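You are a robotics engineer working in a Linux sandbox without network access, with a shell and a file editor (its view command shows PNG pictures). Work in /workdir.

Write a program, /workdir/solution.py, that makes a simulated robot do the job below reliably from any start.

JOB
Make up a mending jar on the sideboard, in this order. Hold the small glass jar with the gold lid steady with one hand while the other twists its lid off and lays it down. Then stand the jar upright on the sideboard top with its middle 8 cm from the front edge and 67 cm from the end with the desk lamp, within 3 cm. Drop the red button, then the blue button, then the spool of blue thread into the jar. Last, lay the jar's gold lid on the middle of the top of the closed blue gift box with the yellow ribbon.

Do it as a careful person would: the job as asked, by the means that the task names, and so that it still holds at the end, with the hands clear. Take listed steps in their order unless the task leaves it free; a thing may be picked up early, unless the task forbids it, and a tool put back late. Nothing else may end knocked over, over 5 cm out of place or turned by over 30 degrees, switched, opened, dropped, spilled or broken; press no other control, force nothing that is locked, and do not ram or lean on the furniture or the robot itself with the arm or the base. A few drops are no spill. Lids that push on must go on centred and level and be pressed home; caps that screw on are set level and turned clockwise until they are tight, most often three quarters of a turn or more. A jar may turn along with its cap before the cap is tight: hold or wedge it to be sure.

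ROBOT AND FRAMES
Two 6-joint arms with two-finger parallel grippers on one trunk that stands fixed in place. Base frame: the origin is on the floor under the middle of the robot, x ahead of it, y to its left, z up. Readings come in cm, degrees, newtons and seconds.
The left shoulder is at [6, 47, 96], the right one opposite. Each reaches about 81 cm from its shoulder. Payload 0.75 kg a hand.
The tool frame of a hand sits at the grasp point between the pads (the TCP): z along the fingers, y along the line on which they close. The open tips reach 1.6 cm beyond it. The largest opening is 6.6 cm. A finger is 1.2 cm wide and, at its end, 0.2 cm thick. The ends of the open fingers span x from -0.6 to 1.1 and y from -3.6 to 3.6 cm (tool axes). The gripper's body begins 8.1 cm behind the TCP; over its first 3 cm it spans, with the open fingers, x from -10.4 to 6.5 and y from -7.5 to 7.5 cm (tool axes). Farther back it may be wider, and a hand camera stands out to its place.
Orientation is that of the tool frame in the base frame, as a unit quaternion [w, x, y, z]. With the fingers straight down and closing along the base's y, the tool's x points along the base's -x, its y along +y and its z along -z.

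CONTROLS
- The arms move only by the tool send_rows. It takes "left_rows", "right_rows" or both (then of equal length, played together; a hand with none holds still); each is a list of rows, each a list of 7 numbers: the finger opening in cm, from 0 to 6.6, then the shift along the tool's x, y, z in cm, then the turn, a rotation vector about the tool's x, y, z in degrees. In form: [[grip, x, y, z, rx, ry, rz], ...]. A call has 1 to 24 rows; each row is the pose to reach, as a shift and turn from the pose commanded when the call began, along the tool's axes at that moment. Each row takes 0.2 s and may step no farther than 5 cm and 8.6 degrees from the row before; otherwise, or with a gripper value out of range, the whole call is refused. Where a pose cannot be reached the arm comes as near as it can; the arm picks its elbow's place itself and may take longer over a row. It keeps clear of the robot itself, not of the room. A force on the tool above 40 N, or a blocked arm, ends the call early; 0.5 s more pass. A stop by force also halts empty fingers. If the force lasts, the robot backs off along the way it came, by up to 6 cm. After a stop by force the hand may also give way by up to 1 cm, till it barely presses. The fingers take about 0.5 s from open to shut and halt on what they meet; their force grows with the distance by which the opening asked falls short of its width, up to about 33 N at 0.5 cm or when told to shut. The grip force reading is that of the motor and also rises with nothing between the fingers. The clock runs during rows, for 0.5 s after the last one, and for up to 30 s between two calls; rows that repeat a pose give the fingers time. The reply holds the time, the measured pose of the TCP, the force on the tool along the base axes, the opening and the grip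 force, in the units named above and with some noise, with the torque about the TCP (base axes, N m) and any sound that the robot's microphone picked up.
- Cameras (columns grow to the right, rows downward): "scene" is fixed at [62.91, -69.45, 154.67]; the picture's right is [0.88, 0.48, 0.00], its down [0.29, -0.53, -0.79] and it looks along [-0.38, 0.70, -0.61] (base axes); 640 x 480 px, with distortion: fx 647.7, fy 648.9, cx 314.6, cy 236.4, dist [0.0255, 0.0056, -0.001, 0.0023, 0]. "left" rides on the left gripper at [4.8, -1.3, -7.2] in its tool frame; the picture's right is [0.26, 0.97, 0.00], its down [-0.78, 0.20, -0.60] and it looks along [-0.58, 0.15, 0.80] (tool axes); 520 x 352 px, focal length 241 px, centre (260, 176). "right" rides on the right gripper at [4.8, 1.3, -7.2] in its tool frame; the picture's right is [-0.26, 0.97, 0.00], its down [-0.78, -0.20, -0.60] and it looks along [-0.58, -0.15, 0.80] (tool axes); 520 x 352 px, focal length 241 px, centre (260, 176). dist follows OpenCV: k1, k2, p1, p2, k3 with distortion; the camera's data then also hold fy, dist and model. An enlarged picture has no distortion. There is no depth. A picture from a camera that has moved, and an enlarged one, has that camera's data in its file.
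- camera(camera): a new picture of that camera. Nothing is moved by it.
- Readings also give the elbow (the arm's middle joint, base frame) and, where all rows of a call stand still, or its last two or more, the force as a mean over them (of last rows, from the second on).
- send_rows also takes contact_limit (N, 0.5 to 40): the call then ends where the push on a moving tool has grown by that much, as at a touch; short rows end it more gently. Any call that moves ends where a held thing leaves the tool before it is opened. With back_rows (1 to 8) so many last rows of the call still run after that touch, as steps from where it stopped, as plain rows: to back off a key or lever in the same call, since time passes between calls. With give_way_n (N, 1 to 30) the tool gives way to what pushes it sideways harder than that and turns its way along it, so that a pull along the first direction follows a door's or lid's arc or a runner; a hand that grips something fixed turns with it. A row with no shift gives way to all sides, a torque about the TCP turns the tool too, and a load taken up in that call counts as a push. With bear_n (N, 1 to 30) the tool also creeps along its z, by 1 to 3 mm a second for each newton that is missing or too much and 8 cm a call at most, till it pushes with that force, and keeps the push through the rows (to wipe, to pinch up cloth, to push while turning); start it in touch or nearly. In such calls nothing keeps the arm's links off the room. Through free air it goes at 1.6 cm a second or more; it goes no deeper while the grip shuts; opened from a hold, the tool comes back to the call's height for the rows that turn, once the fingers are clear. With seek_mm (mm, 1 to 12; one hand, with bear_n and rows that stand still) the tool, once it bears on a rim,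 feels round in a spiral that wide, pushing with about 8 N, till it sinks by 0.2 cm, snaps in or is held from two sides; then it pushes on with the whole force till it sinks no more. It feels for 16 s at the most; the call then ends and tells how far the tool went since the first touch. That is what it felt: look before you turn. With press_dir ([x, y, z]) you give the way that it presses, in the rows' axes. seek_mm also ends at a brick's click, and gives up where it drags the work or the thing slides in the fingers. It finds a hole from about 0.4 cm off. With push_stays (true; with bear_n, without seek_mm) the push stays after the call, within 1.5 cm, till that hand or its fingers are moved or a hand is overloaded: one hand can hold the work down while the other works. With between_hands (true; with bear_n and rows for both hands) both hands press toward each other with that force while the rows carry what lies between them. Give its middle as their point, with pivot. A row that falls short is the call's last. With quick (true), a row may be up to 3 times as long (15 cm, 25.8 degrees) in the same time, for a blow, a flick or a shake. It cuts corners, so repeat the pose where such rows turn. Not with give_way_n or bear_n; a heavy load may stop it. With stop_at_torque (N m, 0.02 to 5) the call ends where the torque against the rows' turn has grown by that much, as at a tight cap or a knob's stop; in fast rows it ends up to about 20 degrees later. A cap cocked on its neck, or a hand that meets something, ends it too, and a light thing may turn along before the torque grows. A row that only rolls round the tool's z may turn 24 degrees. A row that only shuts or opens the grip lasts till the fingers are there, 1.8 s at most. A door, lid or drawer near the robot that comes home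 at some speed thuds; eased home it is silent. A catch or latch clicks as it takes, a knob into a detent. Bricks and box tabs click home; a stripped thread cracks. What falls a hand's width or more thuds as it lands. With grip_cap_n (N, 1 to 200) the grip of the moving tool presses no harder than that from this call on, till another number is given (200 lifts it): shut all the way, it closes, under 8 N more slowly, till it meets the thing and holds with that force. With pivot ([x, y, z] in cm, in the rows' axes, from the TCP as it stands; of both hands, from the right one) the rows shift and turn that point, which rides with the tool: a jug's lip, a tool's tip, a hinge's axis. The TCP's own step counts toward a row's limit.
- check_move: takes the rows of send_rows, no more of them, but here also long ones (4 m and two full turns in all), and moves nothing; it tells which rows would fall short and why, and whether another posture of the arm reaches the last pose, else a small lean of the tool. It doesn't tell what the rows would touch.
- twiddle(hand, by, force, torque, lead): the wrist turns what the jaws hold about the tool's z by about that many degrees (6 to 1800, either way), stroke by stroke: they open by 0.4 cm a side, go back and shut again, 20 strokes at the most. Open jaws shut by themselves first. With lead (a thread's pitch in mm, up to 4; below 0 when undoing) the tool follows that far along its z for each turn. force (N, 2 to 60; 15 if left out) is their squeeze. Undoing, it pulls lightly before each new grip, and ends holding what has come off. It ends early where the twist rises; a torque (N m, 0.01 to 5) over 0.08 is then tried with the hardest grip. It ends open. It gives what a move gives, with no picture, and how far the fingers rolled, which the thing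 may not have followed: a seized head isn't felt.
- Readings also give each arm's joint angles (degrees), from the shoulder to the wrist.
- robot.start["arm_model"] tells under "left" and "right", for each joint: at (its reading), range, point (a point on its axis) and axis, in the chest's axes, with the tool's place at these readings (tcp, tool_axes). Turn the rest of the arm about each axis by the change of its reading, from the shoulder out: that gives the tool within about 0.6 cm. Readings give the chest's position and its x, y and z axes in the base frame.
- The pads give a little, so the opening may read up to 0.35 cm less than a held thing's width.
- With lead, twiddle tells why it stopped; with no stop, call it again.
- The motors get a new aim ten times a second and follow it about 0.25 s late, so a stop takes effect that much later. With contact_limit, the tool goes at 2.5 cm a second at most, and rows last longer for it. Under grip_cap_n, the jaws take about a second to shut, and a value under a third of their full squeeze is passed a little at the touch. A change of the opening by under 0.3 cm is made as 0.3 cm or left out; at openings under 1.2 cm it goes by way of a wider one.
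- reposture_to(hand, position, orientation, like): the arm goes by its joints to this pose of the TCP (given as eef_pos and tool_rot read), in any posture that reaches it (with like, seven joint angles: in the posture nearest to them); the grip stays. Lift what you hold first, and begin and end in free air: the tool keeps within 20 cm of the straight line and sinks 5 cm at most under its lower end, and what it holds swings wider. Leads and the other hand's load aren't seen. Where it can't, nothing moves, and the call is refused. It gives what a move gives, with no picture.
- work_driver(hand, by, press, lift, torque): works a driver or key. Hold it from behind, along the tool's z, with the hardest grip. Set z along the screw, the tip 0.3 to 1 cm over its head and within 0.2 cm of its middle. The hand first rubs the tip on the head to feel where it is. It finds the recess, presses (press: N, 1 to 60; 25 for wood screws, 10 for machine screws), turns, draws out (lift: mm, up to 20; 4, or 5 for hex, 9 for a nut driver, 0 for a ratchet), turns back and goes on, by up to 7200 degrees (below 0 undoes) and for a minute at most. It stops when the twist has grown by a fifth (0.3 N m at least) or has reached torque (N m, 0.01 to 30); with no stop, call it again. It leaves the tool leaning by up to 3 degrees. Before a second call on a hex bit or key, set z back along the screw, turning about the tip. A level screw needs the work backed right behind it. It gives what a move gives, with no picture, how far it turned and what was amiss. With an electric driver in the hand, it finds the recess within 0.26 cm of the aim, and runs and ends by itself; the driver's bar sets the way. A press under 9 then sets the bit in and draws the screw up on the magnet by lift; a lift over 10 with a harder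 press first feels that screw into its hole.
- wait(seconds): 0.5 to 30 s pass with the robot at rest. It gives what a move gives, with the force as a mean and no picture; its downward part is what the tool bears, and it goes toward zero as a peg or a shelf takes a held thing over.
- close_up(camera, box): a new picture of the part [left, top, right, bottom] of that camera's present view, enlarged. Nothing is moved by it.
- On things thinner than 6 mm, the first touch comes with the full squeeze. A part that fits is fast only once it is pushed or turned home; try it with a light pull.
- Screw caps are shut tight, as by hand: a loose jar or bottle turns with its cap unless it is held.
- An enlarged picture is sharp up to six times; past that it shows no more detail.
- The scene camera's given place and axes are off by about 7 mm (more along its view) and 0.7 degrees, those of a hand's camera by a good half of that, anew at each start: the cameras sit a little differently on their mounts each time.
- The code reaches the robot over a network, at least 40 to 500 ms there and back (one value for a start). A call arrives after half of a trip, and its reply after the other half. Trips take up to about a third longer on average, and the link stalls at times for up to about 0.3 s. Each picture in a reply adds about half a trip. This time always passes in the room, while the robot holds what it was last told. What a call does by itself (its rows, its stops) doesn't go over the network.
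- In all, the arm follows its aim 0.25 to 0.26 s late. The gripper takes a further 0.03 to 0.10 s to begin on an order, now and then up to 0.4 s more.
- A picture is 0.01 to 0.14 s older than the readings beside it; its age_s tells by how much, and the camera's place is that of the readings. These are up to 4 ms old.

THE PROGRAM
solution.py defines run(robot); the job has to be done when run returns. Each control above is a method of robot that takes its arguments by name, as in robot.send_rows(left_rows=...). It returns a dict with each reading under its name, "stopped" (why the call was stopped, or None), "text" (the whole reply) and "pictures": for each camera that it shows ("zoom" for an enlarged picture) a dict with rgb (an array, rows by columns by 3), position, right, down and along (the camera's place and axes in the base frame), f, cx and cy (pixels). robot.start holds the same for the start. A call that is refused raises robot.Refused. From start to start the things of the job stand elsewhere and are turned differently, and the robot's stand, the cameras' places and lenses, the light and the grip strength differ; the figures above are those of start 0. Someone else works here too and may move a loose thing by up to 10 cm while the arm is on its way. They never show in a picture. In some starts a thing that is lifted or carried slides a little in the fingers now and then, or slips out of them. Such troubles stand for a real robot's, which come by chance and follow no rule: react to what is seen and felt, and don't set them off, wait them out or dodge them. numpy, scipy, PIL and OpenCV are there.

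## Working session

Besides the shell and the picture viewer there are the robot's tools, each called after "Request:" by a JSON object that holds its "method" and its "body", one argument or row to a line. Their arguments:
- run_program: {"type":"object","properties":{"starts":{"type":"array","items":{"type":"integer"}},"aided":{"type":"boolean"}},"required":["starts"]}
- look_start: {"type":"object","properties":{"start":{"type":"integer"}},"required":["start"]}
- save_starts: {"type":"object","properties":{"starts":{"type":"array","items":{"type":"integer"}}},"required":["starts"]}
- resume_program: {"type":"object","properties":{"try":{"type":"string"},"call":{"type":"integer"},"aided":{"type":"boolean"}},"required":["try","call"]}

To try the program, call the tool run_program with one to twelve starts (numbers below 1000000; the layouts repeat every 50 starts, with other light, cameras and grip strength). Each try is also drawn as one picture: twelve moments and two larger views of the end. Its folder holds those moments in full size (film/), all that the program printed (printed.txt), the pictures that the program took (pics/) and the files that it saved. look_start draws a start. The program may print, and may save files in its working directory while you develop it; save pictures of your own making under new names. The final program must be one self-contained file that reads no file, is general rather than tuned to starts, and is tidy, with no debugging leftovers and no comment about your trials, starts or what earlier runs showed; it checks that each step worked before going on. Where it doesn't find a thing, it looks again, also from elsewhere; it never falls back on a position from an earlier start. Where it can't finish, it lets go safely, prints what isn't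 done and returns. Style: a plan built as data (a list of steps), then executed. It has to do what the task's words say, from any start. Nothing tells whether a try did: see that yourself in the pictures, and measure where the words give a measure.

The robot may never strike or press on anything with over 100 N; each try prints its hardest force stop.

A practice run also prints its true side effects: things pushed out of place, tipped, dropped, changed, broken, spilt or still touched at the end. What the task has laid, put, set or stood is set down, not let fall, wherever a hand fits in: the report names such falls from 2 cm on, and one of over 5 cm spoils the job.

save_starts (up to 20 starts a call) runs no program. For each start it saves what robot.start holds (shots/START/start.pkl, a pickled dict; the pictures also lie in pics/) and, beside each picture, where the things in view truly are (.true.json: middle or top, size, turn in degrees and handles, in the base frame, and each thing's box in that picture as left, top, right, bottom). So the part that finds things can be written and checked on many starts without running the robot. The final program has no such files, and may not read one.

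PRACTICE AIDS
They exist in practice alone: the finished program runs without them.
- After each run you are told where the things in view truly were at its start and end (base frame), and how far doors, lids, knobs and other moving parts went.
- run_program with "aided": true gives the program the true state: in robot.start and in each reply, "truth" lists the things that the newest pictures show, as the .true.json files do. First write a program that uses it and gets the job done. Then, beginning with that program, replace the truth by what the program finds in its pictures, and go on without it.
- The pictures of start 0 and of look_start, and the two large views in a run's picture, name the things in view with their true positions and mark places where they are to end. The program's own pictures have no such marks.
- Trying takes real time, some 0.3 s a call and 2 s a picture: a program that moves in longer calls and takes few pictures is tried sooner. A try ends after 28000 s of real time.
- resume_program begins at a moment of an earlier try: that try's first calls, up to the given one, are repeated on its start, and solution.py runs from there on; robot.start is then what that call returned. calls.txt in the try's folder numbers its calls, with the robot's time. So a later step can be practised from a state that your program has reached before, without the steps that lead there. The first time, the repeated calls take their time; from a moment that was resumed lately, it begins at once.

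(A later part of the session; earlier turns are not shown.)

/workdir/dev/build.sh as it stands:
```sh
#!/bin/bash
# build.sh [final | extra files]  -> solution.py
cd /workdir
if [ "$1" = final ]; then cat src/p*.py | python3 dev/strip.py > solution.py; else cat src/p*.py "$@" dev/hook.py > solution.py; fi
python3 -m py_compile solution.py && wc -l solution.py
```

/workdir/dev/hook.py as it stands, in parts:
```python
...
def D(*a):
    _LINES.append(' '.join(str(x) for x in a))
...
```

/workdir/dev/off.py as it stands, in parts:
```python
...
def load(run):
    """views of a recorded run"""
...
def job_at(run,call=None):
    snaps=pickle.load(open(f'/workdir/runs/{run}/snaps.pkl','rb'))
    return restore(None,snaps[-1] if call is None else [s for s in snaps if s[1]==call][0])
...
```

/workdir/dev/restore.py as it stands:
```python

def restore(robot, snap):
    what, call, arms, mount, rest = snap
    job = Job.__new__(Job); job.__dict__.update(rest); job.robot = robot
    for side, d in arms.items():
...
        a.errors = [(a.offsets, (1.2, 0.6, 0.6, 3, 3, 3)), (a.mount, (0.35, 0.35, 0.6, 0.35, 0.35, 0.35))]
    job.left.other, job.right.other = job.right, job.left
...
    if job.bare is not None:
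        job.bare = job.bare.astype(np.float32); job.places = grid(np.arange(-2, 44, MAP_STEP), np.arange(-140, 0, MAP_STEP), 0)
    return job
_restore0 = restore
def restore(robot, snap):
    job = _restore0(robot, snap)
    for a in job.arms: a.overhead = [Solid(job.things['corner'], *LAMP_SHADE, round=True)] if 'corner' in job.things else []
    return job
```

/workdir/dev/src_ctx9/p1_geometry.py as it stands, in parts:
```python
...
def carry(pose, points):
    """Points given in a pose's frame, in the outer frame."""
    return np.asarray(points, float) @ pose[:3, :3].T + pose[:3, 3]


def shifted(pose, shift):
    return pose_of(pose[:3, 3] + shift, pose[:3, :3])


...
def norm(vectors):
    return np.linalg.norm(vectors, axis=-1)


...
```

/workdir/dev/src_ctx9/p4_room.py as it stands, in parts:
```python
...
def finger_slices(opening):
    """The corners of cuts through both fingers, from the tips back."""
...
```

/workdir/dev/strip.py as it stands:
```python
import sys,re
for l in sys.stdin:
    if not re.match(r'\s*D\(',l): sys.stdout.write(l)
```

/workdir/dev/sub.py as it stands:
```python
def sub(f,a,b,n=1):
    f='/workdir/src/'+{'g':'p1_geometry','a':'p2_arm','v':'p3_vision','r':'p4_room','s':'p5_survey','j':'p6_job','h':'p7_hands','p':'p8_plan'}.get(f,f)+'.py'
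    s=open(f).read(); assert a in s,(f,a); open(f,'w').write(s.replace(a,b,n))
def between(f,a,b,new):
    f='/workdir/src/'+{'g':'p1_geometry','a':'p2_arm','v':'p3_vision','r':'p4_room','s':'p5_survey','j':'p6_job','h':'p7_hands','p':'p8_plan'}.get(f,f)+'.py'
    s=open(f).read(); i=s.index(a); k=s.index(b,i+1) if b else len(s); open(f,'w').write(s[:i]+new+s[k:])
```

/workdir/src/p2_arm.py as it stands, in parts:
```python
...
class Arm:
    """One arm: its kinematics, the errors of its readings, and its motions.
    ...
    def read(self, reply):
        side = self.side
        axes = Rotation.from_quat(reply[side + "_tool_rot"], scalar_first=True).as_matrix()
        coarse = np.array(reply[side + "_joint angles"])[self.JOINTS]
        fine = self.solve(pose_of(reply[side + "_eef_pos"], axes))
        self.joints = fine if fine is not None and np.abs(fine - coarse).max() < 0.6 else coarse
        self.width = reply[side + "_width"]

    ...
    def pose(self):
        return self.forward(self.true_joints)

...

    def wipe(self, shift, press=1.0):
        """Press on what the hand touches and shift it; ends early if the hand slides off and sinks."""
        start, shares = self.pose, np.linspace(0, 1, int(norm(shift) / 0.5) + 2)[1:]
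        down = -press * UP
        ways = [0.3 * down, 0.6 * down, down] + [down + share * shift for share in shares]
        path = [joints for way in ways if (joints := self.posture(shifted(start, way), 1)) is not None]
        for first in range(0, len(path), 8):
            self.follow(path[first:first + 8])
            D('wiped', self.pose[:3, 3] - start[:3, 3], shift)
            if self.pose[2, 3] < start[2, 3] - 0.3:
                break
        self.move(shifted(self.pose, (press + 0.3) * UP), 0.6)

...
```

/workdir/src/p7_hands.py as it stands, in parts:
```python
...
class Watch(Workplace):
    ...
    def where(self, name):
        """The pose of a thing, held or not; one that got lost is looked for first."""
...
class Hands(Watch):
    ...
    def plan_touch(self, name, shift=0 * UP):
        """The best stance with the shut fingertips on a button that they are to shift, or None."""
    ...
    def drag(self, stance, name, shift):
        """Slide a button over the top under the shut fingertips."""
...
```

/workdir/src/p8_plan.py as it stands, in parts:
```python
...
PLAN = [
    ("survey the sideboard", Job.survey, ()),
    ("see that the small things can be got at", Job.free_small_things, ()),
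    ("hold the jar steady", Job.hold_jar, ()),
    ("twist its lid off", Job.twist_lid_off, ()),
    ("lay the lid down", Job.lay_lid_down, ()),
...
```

```bash
cd /workdir && cat > dev/u18.py <<'E'
# all recorded drags: tool tilt, offsets, outcome
exec(open('/workdir/dev/off.py').read())
R=[]
for d in sorted(glob.glob('/workdir/runs/0[234]*')):
    if not os.path.exists(d+'/dbg.txt') or 'wiped' not in open(d+'/dbg.txt').read(): continue
    try: job=job_at(os.path.basename(d));st,log=pickle.load(open(d+'/rec.pkl','rb'))
    except Exception as e: print(d,'skip');continue
    def btn(r,p):
        b=[np.array(t['centre']) for t in r.get('truth') or [] if t['name']=='coat button']
        b=[x for x in b if norm(x[:2]-p[:2])<14]
        return min(b,key=lambda x:norm(x[:2]-p[:2])) if b else None
    cams=[i for i,(n,kw,r) in enumerate(log) if n=='camera' and kw['camera']!='scene']
    for c0,c1 in zip(cams,cams[1:]):
        a=getattr(job,log[c0][1]['camera']);key=a.side+'_rows'
        idx=[i for i in range(c0,c1) if key in log[i][1]]
        if not idx or any(log[i][1][key][0][0]>0 for i in idx): continue
        a.read(log[idx[0]][2])
        if a.width>0.5: continue
        w=[i for i in idx if len(log[i][1][key])>=7 and (a.read(log[i][2]) or a.pose[2,3]<82.4) and norm(log[i][1][key][-1][1:4])>1.9 and (a.read(log[i-1][2]) if 'left_eef_pos' in log[i-1][2] else 0) is None and a.pose[2,3]<82.2]
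        if not w: continue
        a.read(log[w[0]-1][2]);p0=a.pose;f0=log[w[0]-1][2][a.side+'_force'];a.read(log[w[0]][2]);p1=a.pose;f1=log[w[0]][2][a.side+'_force']
        b0,b1=btn(log[c0][2],p0[:3,3]),btn(log[c1][2],p0[:3,3])
        if b0 is None or b1 is None: continue
        tips=carry(p0,finger_slices(0)[:,0].reshape(-1,3));low=tips[tips[:,2].argmin()]
        mv=(p1-p0)[:2,3];u=mv/norm(mv)
        R.append((norm(b1-b0),os.path.basename(d),f'lean{np.degrees(np.arccos(-p0[2,2])):.0f} xz{p0[2,0]:.2f} yz{p0[2,1]:.2f} pull{-u@p0[:2,2]:.2f} along{(low-b0)[:2]@u:.2f} aside{np.cross(u,(low-b0)[:2]):.2f} z{low[2]:.2f} dz{(p1-p0)[2,3]:.2f} n{len(w)}',f1))
for r in sorted(R): print(f'{r[0]:.1f}',*r[1:])
E
python3 dev/u18.py 2>&1 | grep -v Deprec | grep -v 'R.append' | cut -c1-150
```

```text
0.0 038_start114 lean50 xz0.52 yz-0.56 pull0.72 along-0.41 aside-0.74 z80.34 dz-0.49 n1 [28.2, -11.9, -4.3]
0.0 038_start114 lean50 xz0.53 yz-0.54 pull0.73 along-0.61 aside-0.55 z80.59 dz-0.75 n1 [27.7, -12.2, -5.6]
0.0 047_start264 lean53 xz0.51 yz-0.61 pull0.76 along-0.81 aside-0.79 z80.94 dz-0.89 n1 [24.7, -9.5, -6.5]
0.0 048_start264 lean48 xz-0.40 yz0.63 pull0.74 along-0.32 aside-0.50 z80.52 dz-0.63 n1 [29.2, -10.9, -5.6]
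0.0 048_start264 lean48 xz-0.42 yz0.61 pull0.73 along-0.37 aside-0.59 z80.42 dz-0.44 n1 [19.7, -8.6, -3.3]
0.0 048_start264 lean51 xz-0.47 yz0.62 pull0.77 along-0.24 aside-0.58 z80.39 dz-0.48 n1 [28.4, -12.5, -5.4]
0.1 038_start114 lean47 xz-0.43 yz0.60 pull0.70 along0.27 aside-0.30 z80.44 dz-0.64 n1 [27.7, -11.4, -5.6]
0.1 048_start264 lean48 xz-0.43 yz0.60 pull0.70 along-0.24 aside-0.33 z80.41 dz-0.48 n1 [29.0, -11.3, -4.8]
0.1 048_start264 lean52 xz-0.50 yz0.60 pull0.74 along-0.22 aside-0.40 z80.44 dz-0.54 n1 [29.2, -11.2, -4.8]
0.1 048_start414 lean53 xz0.49 yz-0.63 pull0.78 along-0.45 aside-0.65 z80.61 dz-0.52 n1 [26.6, -9.0, -6.5]
0.2 038_start114 lean47 xz-0.39 yz0.62 pull0.71 along-0.11 aside-0.69 z80.37 dz-0.56 n1 [28.3, -12.3, -4.2]
0.3 048_start264 lean48 xz-0.41 yz0.61 pull0.73 along0.12 aside-0.59 z80.41 dz-0.50 n1 [24.2, -10.8, -3.0]
0.4 048_start264 lean50 xz-0.40 yz0.64 pull0.76 along-0.38 aside-0.75 z80.45 dz-0.48 n1 [30.2, -9.1, -1.6]
0.5 048_start264 lean47 xz0.52 yz-0.52 pull0.73 along-0.56 aside-0.51 z80.42 dz-0.39 n1 [17.9, -7.6, -1.5]
0.9 038_start114 lean53 xz0.51 yz-0.60 pull0.77 along-0.55 aside-0.55 z80.33 dz-0.07 n1 [24.7, -9.7, 0.6]
2.4 038_start114 lean50 xz-0.45 yz0.62 pull0.73 along-0.46 aside-0.76 z80.29 dz-0.05 n1 [17.9, -8.0, -0.4]
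2.4 038_start114 lean51 xz-0.46 yz0.63 pull-0.70 along-0.24 aside0.96 z80.25 dz0.02 n1 [-25.9, 12.7, 9.2]
2.6 048_start313 lean44 xz-0.38 yz0.58 pull0.41 along0.38 aside0.20 z80.26 dz-0.03 n1 [-26.9, 11.1, 8.1]
2.6 038_start114 lean53 xz0.52 yz-0.61 pull0.77 along-0.56 aside-0.50 z80.30 dz-0.07 n1 [25.4, -11.0, 0.7]
7.7 048_start413 lean41 xz-0.36 yz0.55 pull0.66 along-0.23 aside0.16 z80.27 dz-0.04 n2 [21.0, -16.1, 1.6]
7.8 048_start263 lean44 xz-0.37 yz0.58 pull0.64 along0.12 aside-0.01 z80.23 dz-0.02 n2 [-24.4, 9.6, 9.9]
8.2 040_start163 lean43 xz-0.37 yz0.58 pull0.60 along-0.31 aside0.22 z80.31 dz-0.06 n2 [-24.4, 9.9, 10.0]
8.4 048_start264 lean49 xz-0.43 yz0.62 pull0.75 along-0.56 aside-0.72 z80.38 dz-0.06 n2 [23.2, -10.5, 0.2]
9.0 047_start363 lean41 xz-0.34 yz0.56 pull0.65 along-0.08 aside-0.12 z80.30 dz-0.06 n2 [23.1, -15.8, 0.2]
9.5 047_start313 lean43 xz-0.38 yz0.56 pull0.65 along-0.04 aside-0.27 z80.30 dz-0.07 n2 [20.9, -13.7, 1.2]
9.8 047_start263 lean43 xz-0.38 yz0.57 pull0.66 along-0.14 aside0.13 z80.23 dz-0.01 n2 [-24.8, 9.8, 10.6]
9.9 046_start213 lean42 xz-0.36 yz0.56 pull0.62 along-0.35 aside0.06 z80.33 dz-0.00 n2 [-18.5, 5.9, 9.7]
11.4 044_start214 lean55 xz0.50 yz-0.64 pull0.80 along-0.64 aside-0.64 z80.26 dz-0.04 n3 [25.9, -11.0, -0.8]
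11.6 040_start164 lean54 xz0.51 yz-0.62 pull0.77 along-0.67 aside-0.72 z80.33 dz-0.05 n3 [26.2, -11.6, -1.1]
12.4 048_start414 lean53 xz0.51 yz-0.61 pull0.80 along-0.57 aside-0.77 z80.37 dz-0.08 n3 [25.9, -11.8, -0.9]
12.6 047_start264 lean53 xz0.52 yz-0.61 pull0.79 along-0.59 aside-0.47 z80.44 dz-0.07 n3 [25.5, -10.4, 0.8]
```

```bash
cd /workdir && cat dev/resume.sh dev/x_stop.py dev/x_d.py | head -60; cat dev/hook.py | head -60
```

```text
#!/bin/bash
# resume.sh run call -> solution.py that goes on from the snapshot taken at that call
cd /workdir
python3 - "$1" "$2" <<'P'
import sys,pickle,zlib,base64
snap=[s for s in pickle.load(open(f'runs/{sys.argv[1]}/snaps.pkl','rb')) if s[1]==int(sys.argv[2])][0]
blob=base64.b64encode(zlib.compress(pickle.dumps(snap))).decode()
open('dev/_res.py','w').write(open('dev/restore.py').read()+f"""
CALL0 = {snap[1]}
def run(robot):
    import pickle,zlib,base64
    snap = pickle.loads(zlib.decompress(base64.b64decode('{blob}')))
    execute(restore(robot, snap), PLAN[[p[0] for p in PLAN].index(snap[0]):])
""")
P
dev/build.sh dev/_res.py $3
PLAN = PLAN[:4]
PLAN = PLAN[:6]


# ---- DEV ONLY
import pickle as _pickle, time as _time, traceback as _tb
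np.set_printoptions(precision=2, suppress=True, linewidth=200)
class _Rec:
    def __init__(s, robot):
        s._r = robot; s.start = robot.start; s.Refused = robot.Refused; s.log = []; s.truth = {}
        s._note(robot.start)
    def _note(s, r):
        for t in r.get('truth') or []:
            s.truth.setdefault(t['name'], []).append(t)
    def __getattr__(s, name):
        f = getattr(s._r, name)
        def g(**kw):
            r = f(**kw); s.log.append((name, kw, r)); s._note(r)
            if r.get('stopped'): D('STOP', len(s.log), name, r['stopped'])
            return r
        return g
_LINES = []
def D(*a):
    _LINES.append(' '.join(str(x) for x in a))
_run = run
def run(robot):
    rec = _Rec(robot); t = _time.process_time()
    globals()['REC'] = rec
    try:
        _run(rec)
    except Exception:
        D(_tb.format_exc()); print(_tb.format_exc()[-200:])
    finally:
        D('cpu', round(_time.process_time() - t), 'calls', len(rec.log))
        open('dbg.txt', 'w').write('\n'.join(_LINES) + '\n')
        _pickle.dump((robot.start, rec.log), open('rec.pkl', 'wb')); _pickle.dump(_SNAPS, open('snaps.pkl', 'wb'))
def TRUTH(name):
    key = {'red button': 'coat button', 'blue button': 'coat button', 'spool': 'thread spool', 'lid': 'small honey jar lid', 'jar': 'small honey jar', 'closed jar': 'small honey jar', 'gift box': 'gift box'}[name]
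    for _, _, r in REC.log[::-1]:
        if r.get('pictures'):
            return [(t['centre'][:2], t['foot_top_z'][0], t['tilt']) for t in r.get('truth') or [] if t['name'] == key]

_SNAPS = []
def SNAP(job, what):
    import copy
    arms = {a.side: {k: v for k, v in a.__dict__.items() if k not in ('robot', 'other', 'errors', 'on_slip', 'overhead')} for a in (job.left, job.right)}
    rest = {k: v for k, v in job.__dict__.items() if k not in ('robot', 'left', 'right', 'scene', 'places')}
    if rest['bare'] is not None: rest['bare'] = rest['bare'].astype(np.float16)
    _SNAPS.append(copy.deepcopy((what, len(REC.log) + globals().get('CALL0', 0), arms, np.r_[job.scene.mount, job.scene.gains], rest)))
    return _SNAPS[-1][1]
```

```bash
cd /workdir && cat dev/restore.py && cat > dev/x_pull.py <<'E'
def experiment(job):
    n='red button';home=job.where(n)[:3,3].copy();base=job.plan_touch(n,np.array([0.5,6,0]));rel=shifted(base.pose,-home)
    wipe=Arm.wipe;res=[]
    for press,off in [(1,(0,0)),(1.8,(0,0)),(1,(-.4,0)),(1,(.4,0)),(1,(0,.6)),(1.8,(0,.6)),(1,(0,-.5)),(1.8,(-.4,0)),(1.8,(0,0)),(1,(0,0)),(1,(-.4,.4)),(1.8,(.4,0)),(1,(-.7,0))]:
        try:
            Arm.wipe=lambda s,sh:wipe(s,sh,press)
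            p=job.where(n)[:3,3].copy()
            job.drag(replace(base,pose=shifted(rel,p+(*off,0))),n,np.array([0.2,3,0]))
            q=job.where(n)[:3,3].copy();res.append((press,off,round(q[1]-p[1],1)));D('RESULT',res[-1])
            Arm.wipe=wipe
            if q[1]-home[1]>2: job.drag(replace(base,pose=shifted(rel,q+(0,.6,0))),n,np.array([0,home[1]-q[1],0]))
        except Trouble as t: D('T',t)
    print([(a,b,float(c)) for a,b,c in res])
PLAN[6]=(PLAN[6][0],experiment,());PLAN=PLAN[:7]
E
dev/resume.sh 048_start264 139 dev/x_pull.py
```

```text
def restore(robot, snap):
    what, call, arms, mount, rest = snap
    job = Job.__new__(Job); job.__dict__.update(rest); job.robot = robot
    for side, d in arms.items():
        a = Arm.__new__(Arm); a.__dict__.update(d); a.robot = robot; a.on_slip = job.lose; a.__dict__.setdefault('gains', np.ones(3)); a.__dict__.setdefault('bumps', []); setattr(job, side, a)
        a.errors = [(a.offsets, (1.2, 0.6, 0.6, 3, 3, 3)), (a.mount, (0.35, 0.35, 0.6, 0.35, 0.35, 0.35))]
    job.left.other, job.right.other = job.right, job.left
    job.scene = FixedCamera(); job.scene.mount[:] = mount[:6]; job.scene.gains = mount[6:] if len(mount) > 6 else np.ones(3)
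    if job.bare is not None:
        job.bare = job.bare.astype(np.float32); job.places = grid(np.arange(-2, 44, MAP_STEP), np.arange(-140, 0, MAP_STEP), 0)
    return job
_restore0 = restore
def restore(robot, snap):
    job = _restore0(robot, snap)
    for a in job.arms: a.overhead = [Solid(job.things['corner'], *LAMP_SHADE, round=True)] if 'corner' in job.things else []
    return job
2117 solution.py
```

Request:
{"method": "resume_program", "body": {
  "try": "048_start264",
  "call": 139,
  "aided": true
}}

```text
start 264: the program ran to its end; ended at 725 s after 423 calls; force stops 0; side effects: none; picture: runs/049_start264/film.png
truly, at the start (base frame, cm): small honey jar middle [45.0, 13.0, 95.5], turned -90.0 degrees; sideboard top top [49.8, -4.0, 80.0], turned -90.0 degrees; coat button middle [55.0, 8.8, 80.2], turned -142.0 degrees; jar small top [45.0, 13.0, 92.7], turned -90.0 degrees; coat button middle [31.7, -14.2, 80.2], turned 97.0 degrees; thread spool middle [36.0, -8.1, 82.1], turned 66.0 degrees; small honey jar lid middle [45.0, 13.0, 98.2], turned -90.0 degrees; gift box lid middle [45.0, 13.0, 89.7], turned -90.0 degrees; fifty pence till key middle [41.0, -46.4, 93.4], slid to -0.0 (shut 0.0, open 0.4); one pound fifty till key middle [41.0, -52.0, 93.4], slid to -0.0 (shut 0.0, open 0.4); twenty pence till key middle [41.0, -40.8, 93.4], slid to -0.0 (shut 0.0, open 0.4); clear till key middle [41.0, -57.6, 93.4], slid to -0.0 (shut 0.0, open 0.4); cash till key middle [41.0, -63.2, 93.4], slid to -0.0 (shut 0.0, open 0.4); shop till middle [48.0, -52.0, 90.2], turned -90.0 degrees; till drawer middle [42.6, -52.0, 83.2], slid to 0.0 (shut 0.0, open 15.0); gift box middle [45.0, 13.0, 84.8], turned -90.0 degrees
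truly, at the end (base frame, cm): small honey jar middle [37.0, -1.1, 83.2], turned -74.0 degrees; sideboard top top [49.8, -4.0, 80.0], turned -90.0 degrees; coat button middle [53.0, 8.8, 80.2], turned -147.0 degrees; jar small top [37.0, -1.1, 80.4], turned -74.0 degrees; coat button middle [31.7, -14.2, 80.2], turned 97.0 degrees; thread spool middle [36.0, -8.1, 82.1], turned 66.0 degrees; small honey jar lid middle [42.9, -21.1, 80.8], turned 176.0 degrees; gift box lid middle [43.3, 12.4, 89.7], turned -87.0 degrees; gift box middle [43.4, 12.4, 84.8], turned -87.0 degrees; desk lamp cord middle [66.3, 25.8, 81.9]; desk lamp plug middle [69.8, 37.0, 100.0], turned -90.0 degrees; cash box lid middle [57.8, -13.0, 87.6], turned to -0.0 degrees (shut 0.0, open 105.0); cash box key middle [48.9, -13.1, 83.6], turned to 0.0 degrees (shut 0.0, open 90.0); cash box middle [58.0, -13.0, 82.6], turned -90.0 degrees; top sideboard drawer middle [43.2, -4.0, 63.0], slid to 0.0 (shut 0.0, open 30.8); desk lamp switch middle [57.3, 49.3, 82.2], slid to -0.0 (shut 0.0, open 0.2)
truly, parts that move: fifty pence till key slides from 0 (shut) to 4 (open) mm: -0 at the start, -0 to -0 on the way, -0 at the end; one pound fifty till key slides from 0 (shut) to 4 (open) mm: -0 at the start, -0 to -0 on the way, -0 at the end; twenty pence till key slides from 0 (shut) to 4 (open) mm: -0 at the start, -0 to -0 on the way, -0 at the end; clear till key slides from 0 (shut) to 4 (open) mm: -0 at the start, -0 to -0 on the way, -0 at the end; cash till key slides from 0 (shut) to 4 (open) mm: -0 at the start, -0 to -0 on the way, -0 at the end; till drawer slides from 0 (shut) to 150 (open) mm: 0 at the start, 0 to 0 on the way, 0 at the end; desk lamp switch slides from 0 (shut) to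 2 (open) mm: -0 at the start, -0 to -0 on the way, -0 at the end; cash box key turns from 0 (shut) to 90 (open) degrees: 0 at the start, 0 to 0 on the way, 0 at the end
[(1, (0, 0), 1.4), (1.8, (0, 0), 3.9), (1, (-0.4, 0), 2.0), (1, (0.4, 0), 3.3), (1, (0, 0.6), 0.1), (1.8, (0, 0.6), 3.7), (1, (0, -0.5), 3.3), (1.8, (-0.4, 0), 3.6), (1.8, (0, 0), 3.6), (1, (0, 0), 0.1), (1, (-0.4, 0.4), -0.0), (1, (-0.7, 0), 0.4)]
```

```bash
cd /workdir && python3 - <<'E'
exec(open('dev/sub.py').read())
sub('a',"def wipe(self, shift, press=1.0):","def wipe(self, shift, press=1.8):")
sub('a',"ways = [0.3 * down, 0.6 * down, down] +","ways = [0.25 * down, 0.5 * down, 0.75 * down, down] +")
E
dev/build.sh; awk 'length>110 && $0 !~ /^ *D\(/ {print FILENAME": "FNR}' src/*.py
```

```text
2080 solution.py
```

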